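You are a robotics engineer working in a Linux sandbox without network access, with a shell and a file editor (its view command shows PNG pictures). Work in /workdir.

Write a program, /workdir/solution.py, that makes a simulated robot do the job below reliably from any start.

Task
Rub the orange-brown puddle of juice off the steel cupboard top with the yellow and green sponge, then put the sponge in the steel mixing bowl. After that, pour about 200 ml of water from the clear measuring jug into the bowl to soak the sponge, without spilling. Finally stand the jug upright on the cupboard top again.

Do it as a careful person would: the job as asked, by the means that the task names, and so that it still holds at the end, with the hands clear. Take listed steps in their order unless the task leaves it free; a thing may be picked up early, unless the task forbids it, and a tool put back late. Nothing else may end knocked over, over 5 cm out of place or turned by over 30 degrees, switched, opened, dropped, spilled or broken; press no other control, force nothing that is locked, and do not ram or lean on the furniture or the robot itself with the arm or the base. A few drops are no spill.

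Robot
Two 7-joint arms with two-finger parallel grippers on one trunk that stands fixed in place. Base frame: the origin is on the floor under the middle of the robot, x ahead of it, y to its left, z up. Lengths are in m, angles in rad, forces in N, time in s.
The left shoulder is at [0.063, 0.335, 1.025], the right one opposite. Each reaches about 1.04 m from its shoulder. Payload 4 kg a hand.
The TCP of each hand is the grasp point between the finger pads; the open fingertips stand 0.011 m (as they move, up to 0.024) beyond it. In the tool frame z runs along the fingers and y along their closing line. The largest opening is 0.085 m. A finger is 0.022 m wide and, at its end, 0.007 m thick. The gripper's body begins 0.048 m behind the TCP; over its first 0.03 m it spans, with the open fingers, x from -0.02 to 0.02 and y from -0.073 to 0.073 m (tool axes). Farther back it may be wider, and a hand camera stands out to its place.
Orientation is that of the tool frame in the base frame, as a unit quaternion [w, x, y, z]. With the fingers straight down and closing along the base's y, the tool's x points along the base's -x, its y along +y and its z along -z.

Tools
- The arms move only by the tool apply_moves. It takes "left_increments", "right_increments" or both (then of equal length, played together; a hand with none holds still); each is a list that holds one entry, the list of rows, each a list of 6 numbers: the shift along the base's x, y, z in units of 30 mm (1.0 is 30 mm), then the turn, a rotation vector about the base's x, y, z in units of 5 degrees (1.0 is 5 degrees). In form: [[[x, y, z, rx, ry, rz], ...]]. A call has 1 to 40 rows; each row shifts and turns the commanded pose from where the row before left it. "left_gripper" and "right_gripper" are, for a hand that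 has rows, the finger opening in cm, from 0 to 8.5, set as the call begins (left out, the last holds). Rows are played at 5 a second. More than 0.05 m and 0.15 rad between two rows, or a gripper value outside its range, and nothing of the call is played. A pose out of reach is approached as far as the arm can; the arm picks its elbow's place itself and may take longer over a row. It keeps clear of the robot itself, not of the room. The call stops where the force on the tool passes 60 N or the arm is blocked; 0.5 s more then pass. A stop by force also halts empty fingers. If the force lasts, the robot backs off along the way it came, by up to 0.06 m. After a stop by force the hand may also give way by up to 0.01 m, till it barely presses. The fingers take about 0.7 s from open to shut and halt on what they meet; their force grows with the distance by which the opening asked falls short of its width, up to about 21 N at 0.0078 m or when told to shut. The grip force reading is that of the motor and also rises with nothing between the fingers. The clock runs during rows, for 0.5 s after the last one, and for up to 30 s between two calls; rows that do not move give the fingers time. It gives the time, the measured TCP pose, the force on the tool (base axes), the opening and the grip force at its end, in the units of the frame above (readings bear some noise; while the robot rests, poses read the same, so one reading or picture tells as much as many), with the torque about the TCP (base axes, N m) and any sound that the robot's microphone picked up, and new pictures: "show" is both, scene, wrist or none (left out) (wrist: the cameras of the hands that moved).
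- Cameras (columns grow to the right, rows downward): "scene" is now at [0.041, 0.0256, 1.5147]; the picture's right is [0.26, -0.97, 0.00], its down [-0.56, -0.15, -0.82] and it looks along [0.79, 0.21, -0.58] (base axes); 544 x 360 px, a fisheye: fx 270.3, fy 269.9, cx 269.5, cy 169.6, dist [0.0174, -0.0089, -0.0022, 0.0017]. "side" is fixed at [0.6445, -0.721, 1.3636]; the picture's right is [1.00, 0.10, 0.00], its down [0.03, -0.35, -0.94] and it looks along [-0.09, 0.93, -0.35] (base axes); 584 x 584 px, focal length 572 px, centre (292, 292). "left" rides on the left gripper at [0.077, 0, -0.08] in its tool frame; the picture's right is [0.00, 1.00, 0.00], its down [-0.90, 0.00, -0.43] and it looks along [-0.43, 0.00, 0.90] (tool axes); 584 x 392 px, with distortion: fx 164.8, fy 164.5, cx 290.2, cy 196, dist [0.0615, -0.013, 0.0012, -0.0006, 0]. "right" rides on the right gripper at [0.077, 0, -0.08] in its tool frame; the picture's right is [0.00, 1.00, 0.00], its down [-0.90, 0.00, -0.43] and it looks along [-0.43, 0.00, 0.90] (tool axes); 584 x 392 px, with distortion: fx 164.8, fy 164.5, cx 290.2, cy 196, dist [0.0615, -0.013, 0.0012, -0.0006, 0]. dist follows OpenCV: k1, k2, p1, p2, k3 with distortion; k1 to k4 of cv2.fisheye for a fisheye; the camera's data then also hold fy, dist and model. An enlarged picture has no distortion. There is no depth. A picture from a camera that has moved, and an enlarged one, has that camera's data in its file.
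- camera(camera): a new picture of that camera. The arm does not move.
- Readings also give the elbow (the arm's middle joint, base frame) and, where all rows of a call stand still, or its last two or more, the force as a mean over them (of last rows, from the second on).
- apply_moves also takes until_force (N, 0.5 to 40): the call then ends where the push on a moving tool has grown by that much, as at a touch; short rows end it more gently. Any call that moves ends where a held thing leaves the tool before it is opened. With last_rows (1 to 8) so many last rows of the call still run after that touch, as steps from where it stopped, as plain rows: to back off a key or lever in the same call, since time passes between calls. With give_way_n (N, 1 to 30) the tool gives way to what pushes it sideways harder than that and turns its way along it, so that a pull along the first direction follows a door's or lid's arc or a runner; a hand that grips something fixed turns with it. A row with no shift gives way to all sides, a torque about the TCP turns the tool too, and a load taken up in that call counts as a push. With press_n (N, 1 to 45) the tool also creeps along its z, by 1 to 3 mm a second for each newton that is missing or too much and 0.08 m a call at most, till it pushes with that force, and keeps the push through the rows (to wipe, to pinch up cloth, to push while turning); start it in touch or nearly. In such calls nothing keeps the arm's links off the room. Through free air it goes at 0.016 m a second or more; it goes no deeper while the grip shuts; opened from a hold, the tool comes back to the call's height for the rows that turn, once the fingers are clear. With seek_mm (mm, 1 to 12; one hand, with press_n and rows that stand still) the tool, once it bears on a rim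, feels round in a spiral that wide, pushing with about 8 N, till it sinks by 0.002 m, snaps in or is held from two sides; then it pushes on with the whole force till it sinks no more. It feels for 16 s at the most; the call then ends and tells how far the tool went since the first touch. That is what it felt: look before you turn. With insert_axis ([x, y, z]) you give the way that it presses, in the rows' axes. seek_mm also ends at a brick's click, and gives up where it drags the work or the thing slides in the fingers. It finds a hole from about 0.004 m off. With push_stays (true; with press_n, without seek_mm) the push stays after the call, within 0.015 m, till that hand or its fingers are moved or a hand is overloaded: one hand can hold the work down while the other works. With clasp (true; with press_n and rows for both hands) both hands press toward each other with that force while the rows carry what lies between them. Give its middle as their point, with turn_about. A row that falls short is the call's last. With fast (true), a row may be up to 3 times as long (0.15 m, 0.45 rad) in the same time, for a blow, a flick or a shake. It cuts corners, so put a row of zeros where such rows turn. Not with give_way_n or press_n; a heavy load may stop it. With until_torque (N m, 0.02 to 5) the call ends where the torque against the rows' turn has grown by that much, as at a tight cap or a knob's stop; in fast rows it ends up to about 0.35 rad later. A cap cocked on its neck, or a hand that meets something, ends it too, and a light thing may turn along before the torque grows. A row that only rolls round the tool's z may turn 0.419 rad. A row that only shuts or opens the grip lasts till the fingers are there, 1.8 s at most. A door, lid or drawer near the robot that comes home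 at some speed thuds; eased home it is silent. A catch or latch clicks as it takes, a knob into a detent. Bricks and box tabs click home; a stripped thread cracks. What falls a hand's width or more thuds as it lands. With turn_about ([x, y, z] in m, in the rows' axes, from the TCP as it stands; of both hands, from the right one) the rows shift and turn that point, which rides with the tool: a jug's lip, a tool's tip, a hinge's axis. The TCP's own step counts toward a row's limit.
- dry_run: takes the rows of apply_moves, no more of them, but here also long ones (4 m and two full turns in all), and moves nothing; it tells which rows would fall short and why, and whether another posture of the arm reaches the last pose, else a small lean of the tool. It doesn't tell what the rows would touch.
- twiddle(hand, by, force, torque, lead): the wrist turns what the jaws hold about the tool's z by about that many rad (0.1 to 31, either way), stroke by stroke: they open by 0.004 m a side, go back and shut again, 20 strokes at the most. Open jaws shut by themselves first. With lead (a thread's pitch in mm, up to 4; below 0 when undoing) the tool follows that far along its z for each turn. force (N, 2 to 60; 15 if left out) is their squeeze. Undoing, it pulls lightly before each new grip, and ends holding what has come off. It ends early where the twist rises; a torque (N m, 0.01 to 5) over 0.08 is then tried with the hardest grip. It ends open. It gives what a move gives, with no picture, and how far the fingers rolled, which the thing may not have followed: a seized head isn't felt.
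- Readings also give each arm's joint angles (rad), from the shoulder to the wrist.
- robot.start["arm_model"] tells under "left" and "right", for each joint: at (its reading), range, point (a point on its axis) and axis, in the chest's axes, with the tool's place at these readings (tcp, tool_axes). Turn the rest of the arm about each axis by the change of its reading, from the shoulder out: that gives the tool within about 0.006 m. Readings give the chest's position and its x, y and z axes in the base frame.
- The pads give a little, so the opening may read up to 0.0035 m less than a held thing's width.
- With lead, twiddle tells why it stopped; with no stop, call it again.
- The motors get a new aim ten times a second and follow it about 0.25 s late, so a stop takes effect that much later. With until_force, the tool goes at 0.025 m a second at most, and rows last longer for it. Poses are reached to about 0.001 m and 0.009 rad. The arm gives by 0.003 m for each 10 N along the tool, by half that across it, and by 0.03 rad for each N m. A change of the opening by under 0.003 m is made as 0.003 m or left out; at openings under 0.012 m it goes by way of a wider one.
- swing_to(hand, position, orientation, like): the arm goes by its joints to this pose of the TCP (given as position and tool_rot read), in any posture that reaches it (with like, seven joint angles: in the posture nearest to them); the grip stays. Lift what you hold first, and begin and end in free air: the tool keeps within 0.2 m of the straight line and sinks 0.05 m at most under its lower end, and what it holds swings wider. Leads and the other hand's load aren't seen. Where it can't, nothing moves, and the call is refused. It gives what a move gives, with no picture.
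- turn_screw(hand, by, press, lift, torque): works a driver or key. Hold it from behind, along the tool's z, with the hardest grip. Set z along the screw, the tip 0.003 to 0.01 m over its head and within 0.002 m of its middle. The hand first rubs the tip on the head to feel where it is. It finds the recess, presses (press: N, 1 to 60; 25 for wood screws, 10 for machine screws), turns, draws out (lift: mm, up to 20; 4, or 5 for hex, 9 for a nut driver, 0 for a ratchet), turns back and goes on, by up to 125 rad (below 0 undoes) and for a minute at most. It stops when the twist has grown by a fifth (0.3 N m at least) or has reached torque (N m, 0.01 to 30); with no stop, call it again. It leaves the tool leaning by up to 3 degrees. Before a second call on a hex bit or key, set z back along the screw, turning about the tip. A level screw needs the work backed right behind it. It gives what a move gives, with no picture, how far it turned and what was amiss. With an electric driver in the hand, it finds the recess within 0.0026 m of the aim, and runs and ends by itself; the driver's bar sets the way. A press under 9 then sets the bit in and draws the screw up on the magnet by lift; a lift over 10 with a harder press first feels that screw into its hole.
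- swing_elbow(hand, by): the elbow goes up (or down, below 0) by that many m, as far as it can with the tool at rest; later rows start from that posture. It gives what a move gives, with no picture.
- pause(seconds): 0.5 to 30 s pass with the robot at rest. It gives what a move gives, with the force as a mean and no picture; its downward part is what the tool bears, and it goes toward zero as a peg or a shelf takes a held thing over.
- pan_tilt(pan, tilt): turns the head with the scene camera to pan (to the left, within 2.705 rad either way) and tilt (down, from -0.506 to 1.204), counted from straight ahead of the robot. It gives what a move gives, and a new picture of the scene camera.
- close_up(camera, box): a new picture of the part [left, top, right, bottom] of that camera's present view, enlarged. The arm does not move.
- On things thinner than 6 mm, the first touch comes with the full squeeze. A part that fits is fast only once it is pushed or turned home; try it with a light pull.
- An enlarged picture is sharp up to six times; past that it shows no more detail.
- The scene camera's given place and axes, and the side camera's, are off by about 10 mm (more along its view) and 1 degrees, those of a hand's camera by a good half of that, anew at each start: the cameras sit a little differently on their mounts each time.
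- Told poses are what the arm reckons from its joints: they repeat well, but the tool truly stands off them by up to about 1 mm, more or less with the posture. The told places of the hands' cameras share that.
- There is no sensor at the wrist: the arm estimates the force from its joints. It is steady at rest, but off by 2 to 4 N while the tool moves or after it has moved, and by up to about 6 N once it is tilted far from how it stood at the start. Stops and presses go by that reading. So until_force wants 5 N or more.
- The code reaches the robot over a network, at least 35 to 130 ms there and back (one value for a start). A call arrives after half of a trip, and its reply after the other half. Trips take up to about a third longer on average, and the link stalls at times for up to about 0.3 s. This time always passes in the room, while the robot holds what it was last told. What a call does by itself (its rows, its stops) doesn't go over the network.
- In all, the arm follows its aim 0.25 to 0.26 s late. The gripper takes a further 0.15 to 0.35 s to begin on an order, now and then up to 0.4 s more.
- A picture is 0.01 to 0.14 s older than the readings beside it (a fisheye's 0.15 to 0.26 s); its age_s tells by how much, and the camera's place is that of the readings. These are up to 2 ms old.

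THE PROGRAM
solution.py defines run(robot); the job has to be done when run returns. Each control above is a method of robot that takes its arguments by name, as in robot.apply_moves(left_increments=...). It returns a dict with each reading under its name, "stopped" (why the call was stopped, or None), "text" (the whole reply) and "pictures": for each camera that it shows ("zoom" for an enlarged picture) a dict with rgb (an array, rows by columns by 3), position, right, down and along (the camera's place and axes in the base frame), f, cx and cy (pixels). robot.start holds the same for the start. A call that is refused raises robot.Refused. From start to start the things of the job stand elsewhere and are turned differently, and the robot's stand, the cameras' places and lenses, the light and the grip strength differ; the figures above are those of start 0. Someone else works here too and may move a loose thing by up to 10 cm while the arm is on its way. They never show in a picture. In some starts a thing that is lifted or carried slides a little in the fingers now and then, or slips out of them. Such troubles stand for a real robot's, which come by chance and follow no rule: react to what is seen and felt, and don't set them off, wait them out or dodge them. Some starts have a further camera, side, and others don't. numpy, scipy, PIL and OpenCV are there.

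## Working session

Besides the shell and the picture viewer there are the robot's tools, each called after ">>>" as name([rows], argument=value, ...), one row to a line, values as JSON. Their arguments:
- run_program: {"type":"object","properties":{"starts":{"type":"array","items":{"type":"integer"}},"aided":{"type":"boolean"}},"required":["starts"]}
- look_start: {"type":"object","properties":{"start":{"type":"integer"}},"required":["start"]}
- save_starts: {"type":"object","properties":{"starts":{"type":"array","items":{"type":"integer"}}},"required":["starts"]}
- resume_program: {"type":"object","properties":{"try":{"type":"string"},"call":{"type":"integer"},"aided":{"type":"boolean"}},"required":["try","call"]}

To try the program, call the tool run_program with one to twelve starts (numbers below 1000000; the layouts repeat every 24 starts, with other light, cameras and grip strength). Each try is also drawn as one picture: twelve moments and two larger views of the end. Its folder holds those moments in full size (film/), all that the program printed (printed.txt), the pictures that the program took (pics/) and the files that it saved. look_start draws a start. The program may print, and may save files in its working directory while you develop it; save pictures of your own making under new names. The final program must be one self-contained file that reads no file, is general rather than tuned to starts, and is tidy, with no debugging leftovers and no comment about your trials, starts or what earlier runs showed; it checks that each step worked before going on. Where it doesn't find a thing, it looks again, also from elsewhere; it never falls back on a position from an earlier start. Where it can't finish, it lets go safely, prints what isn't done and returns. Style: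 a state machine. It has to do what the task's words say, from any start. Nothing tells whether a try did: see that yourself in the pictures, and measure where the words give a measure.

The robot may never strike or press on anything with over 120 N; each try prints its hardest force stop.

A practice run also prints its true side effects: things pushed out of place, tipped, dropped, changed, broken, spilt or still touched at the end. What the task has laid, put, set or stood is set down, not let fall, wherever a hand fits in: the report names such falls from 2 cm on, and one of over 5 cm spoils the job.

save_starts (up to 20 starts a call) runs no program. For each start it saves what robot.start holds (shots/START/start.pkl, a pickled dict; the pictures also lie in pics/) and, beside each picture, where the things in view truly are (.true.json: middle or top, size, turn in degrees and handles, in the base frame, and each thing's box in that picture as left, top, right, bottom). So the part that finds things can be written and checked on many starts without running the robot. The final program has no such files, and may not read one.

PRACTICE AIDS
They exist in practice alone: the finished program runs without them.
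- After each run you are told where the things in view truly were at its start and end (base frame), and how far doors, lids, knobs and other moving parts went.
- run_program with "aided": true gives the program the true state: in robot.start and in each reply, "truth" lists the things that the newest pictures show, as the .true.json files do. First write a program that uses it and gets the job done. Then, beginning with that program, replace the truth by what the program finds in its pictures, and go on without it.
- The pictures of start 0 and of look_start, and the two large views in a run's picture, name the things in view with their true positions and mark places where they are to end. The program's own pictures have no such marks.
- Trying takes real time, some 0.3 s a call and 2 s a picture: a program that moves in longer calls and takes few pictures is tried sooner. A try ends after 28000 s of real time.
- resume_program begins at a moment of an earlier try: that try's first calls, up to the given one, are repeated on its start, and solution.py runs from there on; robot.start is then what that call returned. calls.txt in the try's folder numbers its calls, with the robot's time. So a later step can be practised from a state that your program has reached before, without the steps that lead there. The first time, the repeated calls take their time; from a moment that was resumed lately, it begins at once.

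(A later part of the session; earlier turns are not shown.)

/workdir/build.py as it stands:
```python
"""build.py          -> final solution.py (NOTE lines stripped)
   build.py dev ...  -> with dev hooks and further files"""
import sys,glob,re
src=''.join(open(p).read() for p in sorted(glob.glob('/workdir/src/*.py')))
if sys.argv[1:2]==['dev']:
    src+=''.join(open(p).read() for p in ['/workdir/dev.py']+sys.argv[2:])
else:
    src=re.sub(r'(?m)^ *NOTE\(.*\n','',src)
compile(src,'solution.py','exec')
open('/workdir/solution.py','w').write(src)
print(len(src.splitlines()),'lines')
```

```bash
cd /workdir; for s in 1 3 9 22; do echo "---- $s"; grep -v '^   #' runs/019_start$s/log.txt | grep -v -E '^top|go_on' | sed -e 's/ | moved.*| err/ err/' -e 's/ centre \[[^]]*\]//' -e 's/ size.*\] err/ err/' | cut -c1-170 | tr -s ' ' | awk '/^==/{printf "[%s %s] ", $2,$3; next}{print}'; done
```

```text
---- 1
[begin t=0] [look_around t=0] [measure_puddle t=20] puddle [(array([ 0.552, -0.069, 0.9 ]), 1480)] [ 0.515 -0.075 0.9 ] 1485
[survey t=20] jug scene [0.954 0.116 0.926] yaw -27.4 tilt 0.7 fit 0.55 level 0.0783 (606 ml) wfit 0.60 | err handle [ 0.5 4.3 25. ] yaw -1.4 truetilt 0
bowl scene [0.69 0.285 0.9 ] fit 0.53 seen 1.00 err [47.4 26.8]
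[fetch_sponge t=22] sponge scene fit 0.88 at [ 0.711 -0.274 0.9 ] yaw -31 err [10.7 -7. ]
sponge right fit 0.95 at [ 0.701 -0.267 0.9 ] yaw -24 err [ 0.9 -0.1]
sponge right fit 0.96 at [ 0.701 -0.269 0.9 ] yaw -28 err [ 1.2 -1.9]
 truth: sponge [0.701, -0.268, 0.917] -> [0.7, -0.269, 0.941] yaw None
[wipe t=53]  truth: sponge [0.7, -0.269, 0.941] -> [0.489, -0.122, 0.919] yaw None
 truth: sponge [0.49, -0.122, 0.917] -> [0.588, -0.007, 0.916] yaw None
 truth: sponge [0.588, -0.007, 0.916] -> [0.537, -0.147, 0.916] yaw None
 truth: sponge [0.537, -0.147, 0.916] -> [0.532, -0.152, 0.949] yaw None
[check_top t=76]  truth: sponge [0.532, -0.152, 0.949] -> [0.545, -0.269, 1.079] yaw None
left [] 1.0
[stow_sponge t=80] [lay_sponge t=80]  truth: sponge [0.545, -0.269, 1.079] -> [0.538, -0.038, 0.954] yaw None
 truth: sponge [0.538, -0.038, 0.954] -> [0.538, -0.039, 0.94] yaw None
 truth: sponge [0.538, -0.039, 0.94] -> [0.539, -0.039, 0.917] yaw None
[survey t=95] jug scene [0.953 0.116 0.924] yaw -27.5 tilt 0.9 fit 0.56 level 0.0783 (607 ml) wfit 0.61 | err handle [-0.6 4. 23.8] yaw -1.5 truetilt 0
bowl scene [0.686 0.288 0.9 ] fit 0.52 seen 1.00 err [43. 29.7]
inbowl scene 0.0
[fetch_sponge t=105] sponge scene fit 0.92 at [ 0.544 -0.034 0.9 ] yaw -32 err [5.6 6.5]
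sponge left fit 0.95 at [ 0.538 -0.041 0.9 ] yaw -30 err [-0.3 -1.2]
sponge left fit 0.96 at [ 0.538 -0.042 0.9 ] yaw -31 err [-0.3 -1.6]
 truth: sponge [0.54, -0.042, 0.917] -> [0.537, -0.041, 0.942] yaw None
[stow_sponge t=135]  truth: sponge [0.537, -0.041, 0.942] -> [0.686, 0.287, 1.079] yaw None
bowl left [0.641 0.258 0.9 ] fit 0.56 seen 0.71 err [-1.9 0.1]
[stow_sponge t=139]  truth: sponge [0.686, 0.287, 1.079] -> [0.642, 0.257, 1.08] yaw None
bowl left [0.64 0.257 0.9 ] fit 0.63 seen 0.68 err [-2.9 -1.3]
 truth: sponge [0.641, 0.256, 1.08] -> [0.641, 0.256, 0.946] yaw None
 truth: sponge [0.641, 0.256, 0.946] -> [0.641, 0.256, 0.921] yaw None
inbowl left 1.248
[survey t=152] jug scene [0.954 0.116 0.924] yaw -27.5 tilt 0.9 fit 0.56 level 0.0781 (605 ml) wfit 0.61 | err handle [-0.3 4. 23.4] yaw -1.5 truetilt 0
bowl scene [0.679 0.286 0.9 ] fit 0.51 seen 1.00 err [35.6 28. ]
[fetch_jug t=160] [turn_jug t=160] jug left [0.955 0.111 0.9 ] yaw -25.9 tilt 0.5 fit 0.54 level 0.0753 (580 ml) wfit 0.69 err handle [ 0.7 -2.6 -1.2] yaw 0.1 truetilt 0
jug left [0.969 0.129 0.899] yaw -56.9 tilt 0.2 fit 0.23 level 0.0882 (695 ml) wfit 0.39 err handle [49. 52.7 -0.3] yaw -30.9 truetilt 0
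jug left [0.954 0.112 0.896] yaw -101.8 tilt 0.3 fit 0.27 level 0.0811 (631 ml) wfit 0.60 | err handle [103.6 49. -3. ] yaw -75.8 truetilt 0
jug left [0.957 0.236 0.903] yaw -115.8 tilt 0.5 fit 0.20 level 0.0729 (559 ml) wfit 0.25 | err handle [128.6 165.7 3.9] yaw -89.8 truetilt 0
[recover t=180] [survey t=180] jug scene [0.954 0.116 0.924] yaw -27.5 tilt 0.9 fit 0.57 level 0.0785 (608 ml) wfit 0.60 | err handle [-0.1 4. 23.4] yaw -1.5 truetilt 0
bowl scene [0.679 0.284 0.9 ] fit 0.50 seen 1.00 err [35.9 26.4]
[fetch_jug t=196] [turn_jug t=196] [recover t=196] [survey t=196] jug scene [0.954 0.116 0.924] yaw -27.3 tilt 0.8 fit 0.55 level 0.0783 (607 ml) wfit 0.59 | err handle [ 0.3 3.9 23.1] yaw -1.3 truetilt 0
bowl scene [0.676 0.287 0.9 ] fit 0.50 seen 1.00 err [32.9 29. ]
[fetch_jug t=200] [turn_jug t=200] jug left [0.955 0.112 0.9 ] yaw -25.8 tilt 0.4 fit 0.51 level 0.0751 (579 ml) wfit 0.64 err handle [ 0.8 -2.1 -0.5] yaw 0.2 truetilt 0
jug left [0.968 0.127 0.9 ] yaw -58.1 tilt 0.1 fit 0.23 level 0.0919 (727 ml) wfit 0.37 err handle [48.8 51.9 -0.2] yaw -32.1 truetilt 0
jug left [0.953 0.112 0.897] yaw -97.9 tilt 0.2 fit 0.29 level 0.0806 (627 ml) wfit 0.61 | err handle [97.3 50.3 -3. ] yaw -71.9 truetilt 0
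jug left [ 0.981 -0.014 0.898] yaw 115.9 tilt 0.2 fit 0.14 level 0.0395 (276 ml) wfit 0.32 | err handle [ 153.5 -253.5 -1.4] yaw 141.9 truetilt 0
[recover t=217] [survey t=217] jug scene [0.955 0.116 0.923] yaw -27.5 tilt 0.9 fit 0.56 level 0.0782 (606 ml) wfit 0.59 | err handle [ 1. 4.3 22.7] yaw -1.5 truetilt 0
bowl scene [0.676 0.287 0.9 ] fit 0.50 seen 1.00 err [33.1 29.1]
[fetch_jug t=232] [turn_jug t=232] jug left [0.955 0.111 0.9 ] yaw -25.7 tilt 0.4 fit 0.50 level 0.0752 (579 ml) wfit 0.68 err handle [ 0.5 -2.8 -0.8] yaw 0.3 truetilt 0
jug left [0.967 0.126 0.9 ] yaw -57.4 tilt 0.1 fit 0.24 level 0.0915 (724 ml) wfit 0.38 err handle [47.2 50.9 0.5] yaw -31.4 truetilt 0
jug left [1.03 0.036 0.899] yaw 77.0 tilt 0.5 fit 0.11 level 0.1237 (1021 ml) wfit 0.11 | err handle [ 138.9 -210.7 -1. ] yaw 103.0 truetilt 0
jug left [0.954 0.112 0.896] yaw -98.6 tilt 0.2 fit 0.31 level 0.0813 (633 ml) wfit 0.56 | err handle [98.9 50.5 -3.7] yaw -72.6 truetilt 0
[recover t=250] [survey t=250] jug scene [0.953 0.116 0.924] yaw -27.4 tilt 0.9 fit 0.56 level 0.0781 (605 ml) wfit 0.60 | err handle [-0.6 3.9 23.5] yaw -1.4 truetilt 0
bowl scene [0.676 0.287 0.9 ] fit 0.51 seen 1.00 err [32.9 28.6]
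[fetch_jug t=265] [turn_jug t=265] jug left [0.955 0.111 0.9 ] yaw -25.9 tilt 0.4 fit 0.53 level 0.0755 (582 ml) wfit 0.66 err handle [ 0.8 -2.5 -1. ] yaw 0.1 truetilt 0
jug left [0.969 0.129 0.899] yaw -57.3 tilt 0.2 fit 0.21 level 0.0864 (678 ml) wfit 0.38 err handle [49.3 53.2 -0.3] yaw -31.3 truetilt 0
jug left [1.036 0.039 0.895] yaw 76.7 tilt 0.7 fit 0.12 level 0.1269 (1051 ml) wfit 0.14 | err handle [ 144.2 -208.5 -6.1] yaw 102.7 truetilt 0
jug left [0.955 0.111 0.895] yaw -99.1 tilt 0.2 fit 0.26 level 0.0805 (626 ml) wfit 0.59 | err handle [100.7 50. -5. ] yaw -73.1 truetilt 0
[recover t=282] [survey t=282] jug scene [0.955 0.116 0.923] yaw -27.6 tilt 1.0 fit 0.56 level 0.0782 (606 ml) wfit 0.60 | err handle [ 1. 4.2 22.9] yaw -1.6 truetilt 0
bowl scene [0.678 0.285 0.9 ] fit 0.50 seen 1.00 err [35.4 27. ]
[fetch_jug t=297] [turn_jug t=297] jug left [0.954 0.111 0.899] yaw -26.0 tilt 0.2 fit 0.50 level 0.0752 (580 ml) wfit 0.69 err handle [ 0.2 -2.7 -1.3] yaw -0.0 truetilt 0
jug left [0.955 0.111 0.9 ] yaw -25.9 tilt 0.5 fit 0.55 level 0.0751 (578 ml) wfit 0.64 err handle [ 0.9 -2.3 -1. ] yaw 0.1 truetilt 0
jug left [0.971 0.131 0.899] yaw -54.1 tilt 0.2 fit 0.21 level 0.0816 (636 ml) wfit 0.34 err handle [46.9 52.1 -0.2] yaw -28.1 truetilt 0
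jug left [0.954 0.111 0.896] yaw -102.7 tilt 0.1 fit 0.26 level 0.0802 (624 ml) wfit 0.65 | err handle [105.8 48.6 -3.8] yaw -76.7 truetilt 0
jug left [0.912 0.181 0.902] yaw -81.3 tilt 0.2 fit 0.24 level 0.1061 (857 ml) wfit 0.05 | err handle [ 28.3 119.3 2.2] yaw -55.3 truetilt 0
jug left [ 1.004 -0.155 0.898] yaw -87.7 tilt 0.3 fit 0.17 level 0.0015 (-27 ml) wfit 0.30 | err handle [ 131.1 -215.2 -3. ] yaw -61.7 truetilt 0
[recover t=318] [survey t=318] jug scene [0.955 0.116 0.923] yaw -27.6 tilt 0.9 fit 0.56 level 0.0784 (607 ml) wfit 0.59 | err handle [ 0.9 4.3 23. ] yaw -1.6 truetilt 0
bowl scene [0.679 0.286 0.9 ] fit 0.50 seen 1.00 err [35.9 27.7]
[fetch_jug t=335] [turn_jug t=335] jug left [0.955 0.111 0.9 ] yaw -25.7 tilt 0.2 fit 0.51 level 0.0760 (586 ml) wfit 0.68 err handle [ 0.3 -3. -0.6] yaw 0.3 truetilt 0
jug left [0.969 0.129 0.899] yaw -56.3 tilt 0.1 fit 0.23 level 0.0868 (681 ml) wfit 0.38 err handle [47.7 52.2 -0.6] yaw -30.3 truetilt 0
jug left [1.029 0.031 0.898] yaw 80.4 tilt 0.5 fit 0.11 level 0.1278 (1060 ml) wfit 0.12 | err handle [ 144. -216.7 -1.4] yaw 106.4 truetilt 0
jug left [0.956 0.234 0.905] yaw -115.3 tilt 0.2 fit 0.21 level 0.0736 (566 ml) wfit 0.30 | err handle [127.7 164.4 5.6] yaw -89.3 truetilt 0
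[recover t=353] [give_up t=353] [recover t=353] [finish t=353] ---- 3
[begin t=0] [look_around t=0] [measure_puddle t=19] puddle [(array([ 0.551, -0.121, 0.9 ]), 1458)] [ 0.558 -0.145 0.9 ] 1536
[survey t=19] jug scene [ 0.954 -0.167 0.894] yaw -153.2 tilt 0.6 fit 0.68 level 0.0757 (583 ml) wfit 0.77 | err handle [ 2. -2.6 -5. ] yaw -0.2 truetilt 0
bowl scene [0.559 0.205 0.9 ] fit 0.81 seen 1.00 err [-0.1 -2.6]
[fetch_sponge t=21] sponge scene fit 0.94 at [ 0.553 -0.474 0.9 ] yaw -31 err [-1.5 0.8]
sponge right fit 0.93 at [ 0.555 -0.474 0.9 ] yaw -29 err [1.2 1. ]
sponge right fit 0.95 at [ 0.555 -0.474 0.9 ] yaw -28 err [0.7 0.9]
 truth: sponge [0.556, -0.475, 0.917] -> [0.554, -0.474, 0.941] yaw None
[wipe t=53]  truth: sponge [0.554, -0.474, 0.941] -> [0.491, -0.174, 0.92] yaw None
 truth: sponge [0.491, -0.174, 0.917] -> [0.584, -0.065, 0.917] yaw None
 truth: sponge [0.584, -0.065, 0.917] -> [0.537, -0.197, 0.917] yaw None
 truth: sponge [0.537, -0.197, 0.917] -> [0.532, -0.203, 0.95] yaw None
[check_top t=76]  truth: sponge [0.532, -0.203, 0.95] -> [0.55, -0.322, 1.079] yaw None
left [] 1.0
[stow_sponge t=79]  truth: sponge [0.55, -0.322, 1.079] -> [0.565, 0.21, 1.079] yaw None
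bowl right [0.559 0.21 0.9 ] fit 0.81 seen 0.67 err [-0.1 1.9]
 truth: sponge [0.565, 0.214, 1.078] -> [0.565, 0.215, 0.957] yaw None
 truth: sponge [0.565, 0.215, 0.957] -> [0.565, 0.215, 0.926] yaw None
inbowl right 1.293
[survey t=95] jug scene [ 0.954 -0.168 0.894] yaw -153.2 tilt 0.5 fit 0.66 level 0.0757 (584 ml) wfit 0.77 | err handle [ 2.1 -2.6 -5.4] yaw -0.2 truetilt 0
bowl scene [0.559 0.206 0.9 ] fit 0.79 seen 1.00 err [-0.5 -1.8]
[fetch_jug t=109] [turn_jug t=109] jug right [ 0.951 -0.163 0.899] yaw -152.8 tilt 0.5 fit 0.61 level 0.0748 (576 ml) wfit 0.82 err handle [-1.6 2.4 -0.3] yaw 0.2 truetilt 0
jug right [ 0.951 -0.164 0.898] yaw -153.8 tilt 0.4 fit 0.56 level 0.0760 (586 ml) wfit 0.74 err handle [-0.3 1. -1.4] yaw -0.8 truetilt 0
 truth: measuring jug [0.966, -0.153, 0.973] -> [0.885, -0.147, 0.974] yaw 82.0
[survey t=151] jug scene [ 0.885 -0.163 0.894] yaw -96.2 tilt 0.4 fit 0.72 level 0.0754 (581 ml) wfit 0.69 | err handle [ 2. -2.7 -5. ] yaw 0.8 truetilt 0
bowl scene [0.558 0.206 0.9 ] fit 0.80 seen 1.00 err [-1. -2.]
[fetch_jug t=162] jug right [ 0.882 -0.159 0.898] yaw -97.3 tilt 0.1 fit 0.71 level 0.0761 (587 ml) wfit 0.85 err handle [ 0.6 1.5 -2.1] yaw -0.3 truetilt 0
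jug right [ 0.882 -0.159 0.898] yaw -96.0 tilt 0.3 fit 0.59 level 0.0761 (587 ml) wfit 0.80 err handle [-1.6 1.6 -1.8] yaw 1.0 truetilt 0
 truth: measuring jug [0.884, -0.144, 0.973] -> [0.882, -0.143, 1.003] yaw 81.0
[rest_jug t=192]  truth: measuring jug [0.882, -0.143, 1.003] -> [0.769, -0.238, 1.003] yaw 161.0
[read_jug t=200] jug scene [ 0.786 -0.245 0.925] yaw -18.1 tilt 0.1 fit 0.63 level 0.0755 (582 ml) wfit 0.77 err handle [ 2.9 -3.9 -4.8] yaw 0.9 truetilt 0
gauge 582 ml wfit 0.77 hold [-96.1 -6.9 109. ]
[carry_jug t=202]  truth: measuring jug [0.769, -0.238, 1.003] -> [0.447, 0.237, 1.126] yaw 165.0
bowl scene [0.48 0.227 0.9 ] fit 0.40 seen 0.47 err [-78.6 18.9]
[carry_jug t=213]  truth: measuring jug [0.447, 0.237, 1.126] -> [0.369, 0.258, 1.126] yaw 164.0
bowl scene [0.46 0.114 0.9 ] fit 0.61 seen 0.18 err [-98.8 -94.4]
bowl right [0.574 0.3 0.9 ] fit 0.26 seen 1.00 err [14.8 91.8]
[recover t=216] [rest_jug t=216]  truth: measuring jug [0.368, 0.258, 1.127] -> [0.828, -0.267, 1.138] yaw 163.0
 truth: measuring jug [0.828, -0.267, 1.138] -> [0.828, -0.267, 1.003] yaw 163.0
[read_jug t=230] jug scene [ 0.846 -0.274 0.925] yaw -16.4 tilt 0.3 fit 0.63 level 0.0755 (582 ml) wfit 0.78 err handle [ 4. -2.9 -5.1] yaw 0.6 truetilt 0
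gauge 582 ml wfit 0.78 hold [-96.1 -6.9 109. ]
[carry_jug t=232]  truth: measuring jug [0.828, -0.267, 1.003] -> [0.45, 0.164, 1.126] yaw 164.0
 truth: measuring jug [0.45, 0.164, 1.126] -> [0.368, 0.258, 1.125] yaw 165.0
bowl scene [0.46 0.097 0.9 ] fit 0.57 seen 0.19 err [ -98.8 -110.8]
bowl right [0.573 0.3 0.9 ] fit 0.26 seen 1.00 err [14.4 92. ]
[recover t=246] [rest_jug t=246]  truth: measuring jug [0.368, 0.258, 1.125] -> [0.828, -0.267, 1.136] yaw 163.0
 truth: measuring jug [0.828, -0.267, 1.136] -> [0.827, -0.267, 1.001] yaw 163.0
[read_jug t=260] jug scene [ 0.844 -0.273 0.923] yaw -16.0 tilt 0.4 fit 0.64 level 0.0756 (582 ml) wfit 0.78 err handle [ 3.7 -3.1 -5. ] yaw 1.0 truetilt 1
gauge 582 ml wfit 0.78 hold [-96.1 -6.9 109. ]
[carry_jug t=262]  truth: measuring jug [0.827, -0.267, 1.001] -> [0.451, 0.164, 1.129] yaw 164.0
 truth: measuring jug [0.451, 0.164, 1.129] -> [0.368, 0.258, 1.129] yaw 164.0
bowl scene [0.459 0.104 0.9 ] fit 0.58 seen 0.19 err [-100.3 -103.7]
bowl right [0.575 0.3 0.9 ] fit 0.26 seen 1.00 err [15.5 92.3]
[recover t=275] [rest_jug t=275]  truth: measuring jug [0.366, 0.259, 1.128] -> [0.83, -0.266, 1.136] yaw 163.0
 truth: measuring jug [0.83, -0.266, 1.136] -> [0.831, -0.267, 1.001] yaw 164.0
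[read_jug t=288] jug scene [ 0.848 -0.274 0.923] yaw -16.3 tilt 0.6 fit 0.64 level 0.0754 (581 ml) wfit 0.77 err handle [ 4.9 -2.9 -5. ] yaw -0.3 truetilt 1
gauge 581 ml wfit 0.77 hold [-96.1 -6.9 109. ]
[carry_jug t=290]  truth: measuring jug [0.831, -0.267, 1.001] -> [0.45, 0.164, 1.128] yaw 164.0
 truth: measuring jug [0.45, 0.164, 1.128] -> [0.367, 0.258, 1.127] yaw 165.0
bowl scene [0.46 0.124 0.9 ] fit 0.61 seen 0.18 err [-99.4 -84.1]
bowl right [0.573 0.301 0.9 ] fit 0.24 seen 1.00 err [14.5 92.8]
[recover t=303] [rest_jug t=303]  truth: measuring jug [0.366, 0.258, 1.128] -> [0.65, -0.234, 1.017] yaw 163.0
 truth: measuring jug [0.65, -0.234, 1.017] -> [0.65, -0.233, 1.001] yaw 164.0
[read_jug t=315] jug scene [ 0.669 -0.241 0.92 ] yaw -15.6 tilt 1.0 fit 0.65 level 0.0759 (586 ml) wfit 0.85 err handle [ 6.7 -5. -6.3] yaw 0.4 truetilt 0
gauge 586 ml wfit 0.85 hold [-96.1 -6.9 109. ]
[carry_jug t=317]  truth: measuring jug [0.65, -0.233, 1.001] -> [0.364, 0.226, 1.127] yaw 179.0
bowl scene [0.461 0.121 0.9 ] fit 0.38 seen 0.31 err [-98.3 -87.1]
bowl right [0.565 0.293 0.9 ] fit 0.26 seen 0.94 err [ 5.9 84.6]
[recover t=327] [rest_jug t=327]  truth: measuring jug [0.364, 0.226, 1.127] -> [0.65, -0.233, 1.004] yaw 164.0
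[read_jug t=339] jug scene [ 0.67 -0.241 0.924] yaw -15.5 tilt 0.1 fit 0.66 level 0.0758 (584 ml) wfit 0.86 err handle [ 6. -4.7 -5.7] yaw 0.5 truetilt 1
gauge 584 ml wfit 0.86 hold [-96.1 -6.9 109. ]
[carry_jug t=340]  truth: measuring jug [0.65, -0.233, 1.004] -> [0.367, 0.256, 1.126] yaw 164.0
bowl scene [0.569 0.205 0.9 ] fit 0.79 seen 0.12 err [10.4 -3.2]
bowl right [0.576 0.299 0.9 ] fit 0.27 seen 1.00 err [17.1 91.4]
[recover t=352] [rest_jug t=352]  truth: measuring jug [0.368, 0.256, 1.126] -> [0.68, -0.06, 1.003] yaw -177.0
[read_jug t=363] jug scene [ 0.705 -0.062 0.919] yaw 4.2 tilt 0.5 fit 0.63 level 0.0766 (591 ml) wfit 0.84 err handle [11.9 -3.9 -8.9] yaw 1.2 truetilt 1
gauge 591 ml wfit 0.84 hold [-96.1 -6.9 109. ]
[carry_jug t=365]  truth: measuring jug [0.68, -0.06, 1.003] -> [0.368, 0.197, 1.128] yaw -166.0
bowl scene [0.48 0.296 0.9 ] fit 0.32 seen 0.54 err [-79.1 87.7]
bowl right [0.357 0.197 0.9 ] fit 0.32 seen 0.51 err [-202.2 -11.1]
[recover t=374] [rest_jug t=374]  truth: measuring jug [0.368, 0.197, 1.128] -> [0.62, -0.12, 1.005] yaw -177.0
[read_jug t=383] jug scene [ 0.643 -0.122 0.924] yaw 3.4 tilt 1.0 fit 0.65 level 0.0762 (588 ml) wfit 0.82 err handle [ 7.6 -4.3 -7.7] yaw 0.4 truetilt 1
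gauge 588 ml wfit 0.82 hold [-96.1 -6.9 109. ]
[carry_jug t=385]  truth: measuring jug [0.62, -0.12, 1.005] -> [0.367, 0.197, 1.126] yaw -165.0
bowl scene [0.48 0.296 0.9 ] fit 0.34 seen 0.54 err [-78.6 87.7]
bowl right [0.525 0.348 0.9 ] fit 0.17 seen 1.00 err [-33.9 139.6]
[recover t=394] [rest_jug t=394]  truth: measuring jug [0.367, 0.197, 1.126] -> [0.619, -0.06, 1.004] yaw -176.0
[read_jug t=402] jug scene [ 0.64 -0.062 0.924] yaw 3.8 tilt 0.1 fit 0.66 level 0.0759 (586 ml) wfit 0.81 err handle [ 6.6 -3.7 -6.3] yaw -0.2 truetilt 1
gauge 586 ml wfit 0.81 hold [-96.1 -6.9 109. ]
[carry_jug t=404]  truth: measuring jug [0.619, -0.06, 1.004] -> [0.365, 0.23, 1.126] yaw 180.0
bowl scene [0.46 0.114 0.9 ] fit 0.36 seen 0.35 err [-98.9 -94.3]
bowl right [0.563 0.294 0.9 ] fit 0.26 seen 0.88 err [ 4.2 86.4]
[recover t=413] [give_up t=413] [recover t=413] [rest_jug t=413]  truth: measuring jug [0.365, 0.229, 1.126] -> [0.589, -0.06, 1.003] yaw -176.0
[stand_jug t=422]  truth: measuring jug [0.591, -0.058, 0.999] -> [0.589, -0.059, 0.973] yaw -176.0
[finish t=432] ---- 9
[begin t=0] [look_around t=0] [measure_puddle t=17] puddle [(array([0.513, 0.34 , 0.9 ]), 1564), (array([0.514, 0.343, 0.9 ]), 1462)] [0.511 0.353 0.9 ] 1597
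[survey t=17] jug scene [0.821 0.583 0.903] yaw -81.0 tilt 0.9 fit 0.70 level 0.0715 (547 ml) wfit 0.75 | err handle [-11.1 0.5 1.9] yaw -0.0 truetilt 0
bowl scene [0.226 0.669 0.9 ] fit 0.78 seen 0.50 err [-16.5 -8.1]
[fetch_sponge t=19] sponge scene fit 0.93 at [0.827 0.361 0.9 ] yaw -110 err [3.6 2.8]
sponge left fit 0.94 at [0.824 0.357 0.9 ] yaw -109 err [ 1.3 -0.8]
sponge left fit 0.94 at [0.825 0.356 0.9 ] yaw -108 err [ 1.8 -1.8]
 truth: sponge [0.829, 0.357, 0.917] -> [0.826, 0.359, 0.941] yaw None
[wipe t=47]  truth: sponge [0.826, 0.359, 0.941] -> [0.57, 0.296, 0.92] yaw None
 truth: sponge [0.571, 0.295, 0.917] -> [0.488, 0.34, 0.916] yaw None
 truth: sponge [0.488, 0.34, 0.916] -> [0.507, 0.383, 0.916] yaw None
 truth: sponge [0.507, 0.383, 0.916] -> [0.586, 0.363, 0.916] yaw None
 truth: sponge [0.586, 0.363, 0.916] -> [0.59, 0.362, 0.952] yaw None
[check_top t=74]  truth: sponge [0.59, 0.362, 0.952] -> [0.37, 0.482, 1.079] yaw None
left [] 1.0
[stow_sponge t=78]  truth: sponge [0.37, 0.482, 1.079] -> [0.229, 0.684, 1.081] yaw None
bowl left [0.244 0.677 0.9 ] fit 0.70 seen 0.64 err [ 1.3 -0.1]
 truth: sponge [0.229, 0.684, 1.081] -> [0.248, 0.69, 1.08] yaw None
 truth: sponge [0.248, 0.69, 1.08] -> [0.248, 0.691, 0.946] yaw None
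 truth: sponge [0.248, 0.691, 0.946] -> [0.249, 0.691, 0.922] yaw None
inbowl left 1.162
[survey t=92] jug scene [0.82 0.584 0.903] yaw -79.2 tilt 1.0 fit 0.70 level 0.0716 (548 ml) wfit 0.73 | err handle [-14.5 0.2 1.4] yaw 1.8 truetilt 0
bowl scene [0.225 0.671 0.9 ] fit 0.71 seen 0.49 err [-17.7 -6.4]
[fetch_jug t=102] jug left [0.832 0.582 0.898] yaw -80.9 tilt 0.1 fit 0.61 level 0.0736 (565 ml) wfit 0.80 err handle [ 0.7 -1.8 -1.4] yaw 0.1 truetilt 0
jug left [0.831 0.583 0.899] yaw -81.5 tilt 0.3 fit 0.54 level 0.0740 (569 ml) wfit 0.78 err handle [ 1.5 -0.4 -0.6] yaw -0.5 truetilt 0
 truth: measuring jug [0.832, 0.597, 0.972] -> [0.829, 0.597, 1.001] yaw 95.0
[rest_jug t=132]  truth: measuring jug [0.829, 0.597, 1.001] -> [0.751, 0.605, 1.0] yaw 94.0
[read_jug t=136] jug scene [0.741 0.587 0.928] yaw -84.2 tilt 0.6 fit 0.67 level 0.0712 (545 ml) wfit 0.71 err handle [-13.7 -4.4 -0.8] yaw 1.8 truetilt 2
gauge 545 ml wfit 0.71 hold [-96.1 -6.9 109. ]
[carry_jug t=138]  truth: measuring jug [0.751, 0.605, 1.0] -> [0.229, 0.789, 1.124] yaw 88.0
bowl scene [0.235 0.674 0.9 ] fit 0.64 seen 0.62 err [-7.6 -3.3]
[pour t=148] pour 544.735 544.735 0.0 55.784
 truth: measuring jug [0.228, 0.789, 1.124] -> [0.238, 0.815, 1.15] yaw 88.0
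 truth: measuring jug [0.239, 0.812, 1.149] -> [0.239, 0.791, 1.124] yaw 89.0
[rest_jug t=164]  truth: measuring jug [0.239, 0.791, 1.124] -> [0.734, 0.625, 1.003] yaw 97.0
[read_jug t=175] jug scene [0.727 0.605 0.931] yaw -83.0 tilt 0.9 fit 0.68 level 0.0541 (398 ml) wfit 0.70 err handle [-8.7 -3.9 -0.5] yaw 0.0 truetilt 1
gauge 398 ml wfit 0.70 hold [-96.1 -6.9 109. ]
[carry_jug t=176]  truth: measuring jug [0.734, 0.624, 1.003] -> [0.241, 0.792, 1.123] yaw 90.0
bowl scene [0.234 0.674 0.9 ] fit 0.66 seen 0.61 err [-9.3 -3. ]
[pour t=186] pour 544.735 398.256 0.625 58.655
 truth: measuring jug [0.241, 0.791, 1.123] -> [0.238, 0.814, 1.15] yaw 89.0
 truth: measuring jug [0.239, 0.811, 1.145] -> [0.239, 0.792, 1.124] yaw 90.0
[rest_jug t=202]  truth: measuring jug [0.239, 0.792, 1.124] -> [0.74, 0.625, 1.001] yaw 79.0
[read_jug t=213] jug scene [0.73 0.608 0.928] yaw -101.0 tilt 0.2 fit 0.65 level 0.0451 (322 ml) wfit 0.64 err handle [-8.3 -3.4 -0.5] yaw 1.0 truetilt 1
gauge 322 ml wfit 0.64 hold [-96.1 -6.9 109. ]
[stand_jug t=215]  truth: measuring jug [0.741, 0.625, 0.996] -> [0.739, 0.625, 0.973] yaw 78.0
[survey t=224] [recover t=224] [survey t=224] [recover t=224] [survey t=224] [recover t=224] [survey t=224] [recover t=224] [survey t=224] [recover t=224] [survey t=224] [recover t=224] [survey t=224] [recover t=224] [survey t=224] [recover t=224] [survey t=224] [recover t=224] [give_up t=224] [recover t=224] [finish t=224] [recover t=224] [finish t=224] [recover t=224] [finish t=224] [recover t=224] [finish t=224] [recover t=224] [finish t=224] [recover t=224] [finish t=224] [recover t=224] [finish t=224] [recover t=224] [finish t=224] [recover t=224] [finish t=224] [recover t=224] [finish t=224] [recover t=224] [finish t=224] [recover t=224] [finish t=224] [recover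 t=224] ---- 22
[begin t=0] [look_around t=0] [measure_puddle t=22] puddle [(array([ 0.552, -0.072, 0.9 ]), 1449)] [ 0.535 -0.051 0.9 ] 1452
[survey t=22] jug scene [ 0.868 -0.09 0.901] yaw -125.6 tilt 1.1 fit 0.59 level 0.0717 (549 ml) wfit 0.70 | err handle [ 6. -14.7 0.9] yaw -2.6 truetilt 0
bowl scene [0.589 0.301 0.9 ] fit 0.74 seen 1.00 err [ 3.2 -10.4]
[fetch_sponge t=24] sponge scene fit 0.95 at [0.703 0.006 0.9 ] yaw -79 err [ 5.4 -8.4]
sponge left fit 0.95 at [0.699 0.016 0.9 ] yaw -76 err [0.8 1.6]
sponge left fit 0.93 at [0.698 0.015 0.9 ] yaw -81 err [-0. 0.7]
 truth: sponge [0.699, 0.012, 0.917] -> [0.698, 0.012, 0.944] yaw None
[wipe t=52]  truth: sponge [0.698, 0.012, 0.944] -> [0.472, -0.075, 0.922] yaw None
 truth: sponge [0.472, -0.075, 0.917] -> [0.608, -0.062, 0.916] yaw None
 truth: sponge [0.608, -0.062, 0.916] -> [0.524, -0.106, 0.917] yaw None
 truth: sponge [0.524, -0.106, 0.917] -> [0.487, -0.116, 0.917] yaw None
 truth: sponge [0.487, -0.116, 0.917] -> [0.48, -0.117, 0.952] yaw None
[check_top t=76]  truth: sponge [0.48, -0.117, 0.952] -> [0.558, 0.125, 1.081] yaw None
left [] 1.0
[stow_sponge t=81]  truth: sponge [0.558, 0.125, 1.081] -> [0.605, 0.299, 1.082] yaw None
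bowl left [0.585 0.312 0.9 ] fit 0.77 seen 0.64 err [-0.7 0.6]
 truth: sponge [0.601, 0.31, 1.082] -> [0.602, 0.311, 0.948] yaw None
 truth: sponge [0.602, 0.311, 0.948] -> [0.6, 0.311, 0.922] yaw None
inbowl left 1.12
[survey t=95] jug scene [ 0.869 -0.091 0.901] yaw -125.7 tilt 1.2 fit 0.60 level 0.0717 (549 ml) wfit 0.71 | err handle [ 6.3 -15. 0.6] yaw -2.7 truetilt 0
bowl scene [0.59 0.302 0.9 ] fit 0.71 seen 1.00 err [ 3.8 -9.3]
[fetch_jug t=106] jug left [ 0.864 -0.076 0.898] yaw -123.3 tilt 0.1 fit 0.62 level 0.0724 (555 ml) wfit 0.85 err handle [-0.2 0.6 -1.8] yaw -0.3 truetilt 0
jug left [ 0.864 -0.077 0.898] yaw -123.3 tilt 0.1 fit 0.61 level 0.0727 (557 ml) wfit 0.80 err handle [-0. 0.1 -1.5] yaw -0.3 truetilt 0
[recover t=138] [rest_jug t=138] [recover t=142] [rest_jug t=142] [recover t=146] [rest_jug t=146]  truth: measuring jug [0.87, -0.062, 0.979] -> [0.885, -0.024, 0.993] yaw 54.0
[recover t=150] [rest_jug t=150] [recover t=154] [rest_jug t=154]  truth: measuring jug [0.884, -0.024, 0.989] -> [0.884, -0.085, 0.973] yaw 54.0
[recover t=158] [rest_jug t=158]  truth: measuring jug [0.884, -0.085, 0.973] -> [0.796, -0.116, 1.001] yaw 34.0
[read_jug t=163] jug scene [ 0.789 -0.135 0.929] yaw -148.1 tilt 1.9 fit 0.54 level 0.0711 (544 ml) wfit 0.71 err handle [ 4.7 -13.4 1.1] yaw -2.1 truetilt 1
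gauge 544 ml wfit 0.71 hold [-96.1 -7.4 108. ]
[carry_jug t=164]  truth: measuring jug [0.796, -0.115, 1.002] -> [0.691, 0.359, 1.128] yaw 31.0
bowl scene [0.587 0.308 0.9 ] fit 0.69 seen 1.00 err [ 0.7 -2.8]
[pour t=174] pour 543.796 543.796 0.0 55.826
 truth: measuring jug [0.691, 0.359, 1.127] -> [0.709, 0.378, 1.153] yaw 31.0
 truth: measuring jug [0.704, 0.376, 1.149] -> [0.689, 0.366, 1.126] yaw 31.0
[rest_jug t=191]  truth: measuring jug [0.689, 0.366, 1.126] -> [0.737, -0.117, 1.005] yaw 37.0
[read_jug t=201] jug scene [ 0.733 -0.137 0.926] yaw -144.4 tilt 1.7 fit 0.57 level 0.0613 (459 ml) wfit 0.67 err handle [ 10. -13.4 -6. ] yaw -1.4 truetilt 2
gauge 459 ml wfit 0.67 hold [-96.1 -7.4 108. ]
[carry_jug t=203]  truth: measuring jug [0.738, -0.117, 1.005] -> [0.691, 0.363, 1.125] yaw 32.0
bowl scene [0.588 0.308 0.9 ] fit 0.68 seen 1.00 err [ 1.7 -2.8]
[pour t=212] pour 543.796 458.835 2.553 60.626
 truth: measuring jug [0.691, 0.363, 1.126] -> [0.71, 0.376, 1.151] yaw 32.0
 truth: measuring jug [0.704, 0.373, 1.148] -> [0.69, 0.365, 1.126] yaw 32.0
[rest_jug t=229]  truth: measuring jug [0.69, 0.365, 1.126] -> [0.801, -0.121, 1.004] yaw 38.0
[read_jug t=240] jug scene [ 0.797 -0.141 0.929] yaw -143.5 tilt 0.6 fit 0.56 level 0.0444 (316 ml) wfit 0.73 err handle [ 7.9 -13.6 -0.7] yaw -1.5 truetilt 1
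gauge 316 ml wfit 0.73 hold [-96.1 -7.4 108. ]
[stand_jug t=241]  truth: measuring jug [0.8, -0.119, 0.999] -> [0.801, -0.121, 0.973] yaw 39.0
[survey t=252] jug scene [ 0.796 -0.147 0.894] yaw -140.5 tilt 0.6 fit 0.55 level 0.0455 (326 ml) wfit 0.76 | err handle [ 8.7 -14. -5.3] yaw -0.5 truetilt 0
[finish t=270] 
```

```bash
cd /workdir && wc -l src/*.py build.py dev.py data.py && cat src/a_geometry.py
```

```text
  231 src/a_geometry.py
  209 src/b_vision.py
  129 src/b_vision2.py
  212 src/c_planning.py
  290 src/c_routes.py
  177 src/d_driver.py
   94 src/e_eyes.py
  384 src/f_states.py
   11 build.py
   75 dev.py
   37 data.py
 1849 total
"""Wipe up the juice, put the sponge in the bowl, pour 200 ml on it, stand the jug down.

Parts: geometry and cameras, finding things, planning, driving the robot, the state machine.
Lengths are in m and angles in rad, in the base frame; volumes are in ml.
"""
import collections
import functools
import itertools

import cv2
import numpy as np
from scipy import ndimage
from scipy.optimize import brentq
from scipy.spatial.transform import Rotation

# ------------------------------------------------------------------ sizes of the things

TOP_Z = 0.90                                # the cupboard top
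TOP_LENGTH, TOP_DEPTH, TOP_APRON = 1.59, 0.576, 0.03
SPONGE = np.array([0.090, 0.060, 0.032])
SPONGE_GREEN = 0.008                        # the green layer begins so far above the middle
BOWL_R, BOWL_H = 0.128, 0.125
BOWL_WALL = np.array([[0.0, 0.004], [0.045, 0.004], [0.075, 0.020], [0.100, 0.048],
                      [0.115, 0.085], [0.122, 0.122], [0.130, 0.125]])   # radius, height

# The jug's frame: origin under its axis, x toward the spout, z up.
JUG_H, JUG_RIM_R = 0.144, 0.060
JUG_OUTSIDE, JUG_INSIDE = (0.057, 0.0510), (0.0435, 0.0495)     # radius as a polynomial of the height
JUG_FLOOR = 0.005
JUG_LIP = np.array([0.072, 0.0, JUG_H])
SPOUT_HALF_ANGLE = 0.58
HANDLE_HALF_WIDTH, HANDLE_HALF_THICKNESS = 0.011, 0.0054
HANDLE_LINE = np.array([(-r, 0, 0.132) for r in np.linspace(0.063, 0.085, 6)] + [(-0.0924, 0, 0.126)]
                       + [(-0.0922 - 0.0365 * z, 0, z) for z in np.linspace(0.118, 0.035, 20)])

# The edges of an open finger's pad that its hand's camera sees, in mm in the tool frame.
PAD_EDGES = [((11.4, 42.5, -26.9), (11.4, 42.5, 4)), ((11.4, 47.7, -26.9), (11.4, 47.7, 4)),
             ((-11.9, 42.5, -26.9), (-11.9, 42.5, 2)), ((-5, 42.5, 11.3), (5, 42.5, 11.3)),
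             ((-10, 42.5, -25.5), (10, 42.5, -25.5)), ((11.4, 43.5, -26.9), (11.4, 46.7, -26.9)),
             ((9.4, 43.5, 9.5), (9.4, 46.7, 9.5))]

POUR_ML = 200.0
HEAD = np.array([0.0, 0.0, 1.53])           # the point that the head turns about
HANDS = ("left", "right")
UP = np.array([0.0, 0.0, 1.0])
DEG = np.pi / 180


# ------------------------------------------------------------------ geometry

def unit(v):
    v = np.asarray(v, float)
    return v / np.maximum(np.linalg.norm(v, axis=-1, keepdims=True), 1e-12)


def heading(angle):
    """Level unit vector(s) at this angle from the base's x."""
    angle = np.asarray(angle, float)
    return np.stack([np.cos(angle), np.sin(angle), np.zeros_like(angle)], -1)


def bearing(v):
    return np.arctan2(v[..., 1], v[..., 0])


def wrap(angle, period=2 * np.pi):
    return (angle + period / 2) % period - period / 2


def turn(vector):
    """Rotation matrix of a rotation vector."""
    return Rotation.from_rotvec(np.asarray(vector, float)).as_matrix()


def turn_of(matrix):
    """Rotation vector of a rotation matrix."""
    return Rotation.from_matrix(matrix).as_rotvec()


def at_height(point, z):
    return np.array([point[0], point[1], z], float)


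def level_distance(a, b):
    return float(np.hypot(a[0] - b[0], a[1] - b[1]))


def circle(radius, z, count):
    return heading(np.linspace(0, 2 * np.pi, count, endpoint=False)) * radius + UP * z


class Pose:
    """A place and its axes (as columns)."""

    def __init__(self, p, R=None):
        self.p = np.asarray(p, float)
        self.R = np.eye(3) if R is None else np.asarray(R, float)

    def __mul__(self, other):
        return Pose(self.R @ other.p + self.p, self.R @ other.R)

    def inverse(self):
        return Pose(-self.R.T @ self.p, self.R.T)

    def apply(self, points):
        return np.asarray(points, float) @ self.R.T + self.p

    def shifted(self, shift):
        return Pose(self.p + shift, self.R)

    def back(self, distance):
        """Drawn back along its own z."""
        return Pose(self.p - distance * self.R[:, 2], self.R)

    def angle_to(self, other):
        return float(np.arccos(np.clip((np.sum(self.R * other.R) - 1) / 2, -1, 1)))

    def is_near(self, other, distance, angle):
        return np.linalg.norm(self.p - other.p) < distance and self.angle_to(other) < angle

    @property
    def yaw(self):
        return float(bearing(self.R[:, 0]))

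    @property
    def tilt(self):
        return float(np.arccos(np.clip(self.R[2, 2], -1, 1)))


def standing(place, yaw):
    """The pose of a thing that stands upright on the top."""
    return Pose(at_height(place, TOP_Z), turn(UP * yaw))


def aim(azimuth, pitch):
    """Tool axes that point along azimuth and down by pitch, the camera on the upper side."""
    z = heading(azimuth) * np.cos(pitch) - UP * np.sin(pitch)
    x = heading(azimuth) * np.sin(pitch) + UP * np.cos(pitch)
    return np.column_stack([x, np.cross(z, x), z])


# ------------------------------------------------------------------ cameras

class View:
    """One picture with its camera. `fix` corrects the camera's told place, in its own axes."""

    def __init__(self, picture, camera, fix=None):
        self.camera = camera
        self.rgb = np.ascontiguousarray(picture["rgb"], np.uint8)
        self.height, self.width = self.rgb.shape[:2]
        axes = np.column_stack([picture["right"], picture["down"], picture["along"]])
        self.told = Pose(picture["position"], turn(turn_of(axes)))
        self.pose = self.told if fix is None else self.told * fix
        self.f = np.array([picture["f"], picture.get("fy", picture["f"])], float)
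        self.centre = np.array([picture["cx"], picture["cy"]], float)
        self.model = picture.get("model")
        self.dist = np.array(picture.get("dist", np.zeros(5)), float)
        self.hidden = np.zeros((self.height, self.width), bool)    # covered by the robot
        self.grey = cv2.cvtColor(self.rgb, cv2.COLOR_RGB2GRAY).astype(np.float32)
        self.pixels = np.dstack(np.meshgrid(np.arange(self.width), np.arange(self.height)))

    def _bend(self, x, y):
        k1, k2, p1, p2, k3 = self.dist
        r2 = np.minimum(x * x + y * y, 3.6)
        scale = 1 + r2 * (k1 + r2 * (k2 + r2 * k3))
        return scale, 2 * p1 * x * y + p2 * (r2 + 2 * x * x), p1 * (r2 + 2 * y * y) + 2 * p2 * x * y

    def _fisheye_scale(self, angle):
        return 1 + sum(k * angle ** (2 * i + 2) for i, k in enumerate(self.dist))

    def project(self, points):
        """Pixels of points; far outside the picture for what the camera can't see."""
        q = (np.asarray(points, float) - self.pose.p) @ self.pose.R
        x, y, z = q[..., 0], q[..., 1], q[..., 2]
        if self.model == "fisheye":
            r = np.maximum(np.hypot(x, y), 1e-9)
            angle = np.arctan2(r, z)
            scale = angle * self._fisheye_scale(np.minimum(angle, 1.3)) / r
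            x, y = x * scale, y * scale
        else:
            x, y = x / np.maximum(z, 1e-4), y / np.maximum(z, 1e-4)
            if self.model == "radial":
                scale, dx, dy = self._bend(x, y)
                x, y = x * scale + dx, y * scale + dy
        pixels = np.stack([x, y], -1) * self.f + self.centre
        return np.where((z > 0.005)[..., None], np.clip(pixels, -9000, 9000), -9000.0)

    def rays(self, pixels):
        u, v = np.moveaxis((np.asarray(pixels, float) - self.centre) / self.f, -1, 0)
        x, y, z = u, v, np.ones_like(u)
        if self.model == "fisheye":
            angle = bent = np.maximum(np.hypot(u, v), 1e-9)
            for _ in range(6):
                angle = bent / self._fisheye_scale(angle)
            x, y, z = u * np.sin(angle) / bent, v * np.sin(angle) / bent, np.cos(angle)
        elif self.model == "radial":
            for _ in range(10):
                scale, dx, dy = self._bend(x, y)
                x, y = (u - dx) / scale, (v - dy) / scale
        return unit(np.stack([x, y, z], -1) @ self.pose.R.T)

    def on_level(self, pixels, z):
        """Where the pixels' rays meet the level plane at z."""
        rays = self.rays(pixels)
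        return self.pose.p + rays * ((z - self.pose.p[2]) / np.minimum(rays[..., 2], -1e-3))[..., None]

    def sample(self, image, pixels):
        """Values of an image of this view's size at any array of pixels."""
        flat = pixels.reshape(-1, 2).astype(np.float32)
        grid = np.resize(flat, (-(-len(flat) // 1024), 1024, 2))
        values = cv2.remap(image, grid, None, cv2.INTER_LINEAR, borderMode=cv2.BORDER_REPLICATE)
        return values.reshape((-1,) + image.shape[2:])[:len(flat)].reshape(pixels.shape[:-1] + image.shape[2:])

    def sees(self, pixels):
        """Which pixels lie in the picture and are not covered by the robot."""
        u, v = np.moveaxis(np.rint(pixels).astype(int), -1, 0)
        inside = (u >= 2) & (u < self.width - 2) & (v >= 2) & (v < self.height - 2)
        return inside & ~self.hidden[np.clip(v, 0, self.height - 1), np.clip(u, 0, self.width - 1)]

    def pixel_size(self, point):
        """The length that a pixel covers at that point."""
        return float(np.linalg.norm(np.asarray(point) - self.pose.p) / self.f[0])

    def hide(self, centres, radii):
        """Marks the pixels whose rays meet one of these spheres."""
        v, u = np.mgrid[0:self.height:4, 0:self.width:4]
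        rays = self.rays(np.stack([u + 1.5, v + 1.5], -1))
        offsets = centres - self.pose.p
        reach = np.sqrt(np.maximum((offsets ** 2).sum(1) - radii ** 2, 1e-6))
        met = (rays @ offsets.T > reach).any(-1)
        self.hidden |= np.kron(met, np.ones((4, 4), bool))[:self.height, :self.width]
```

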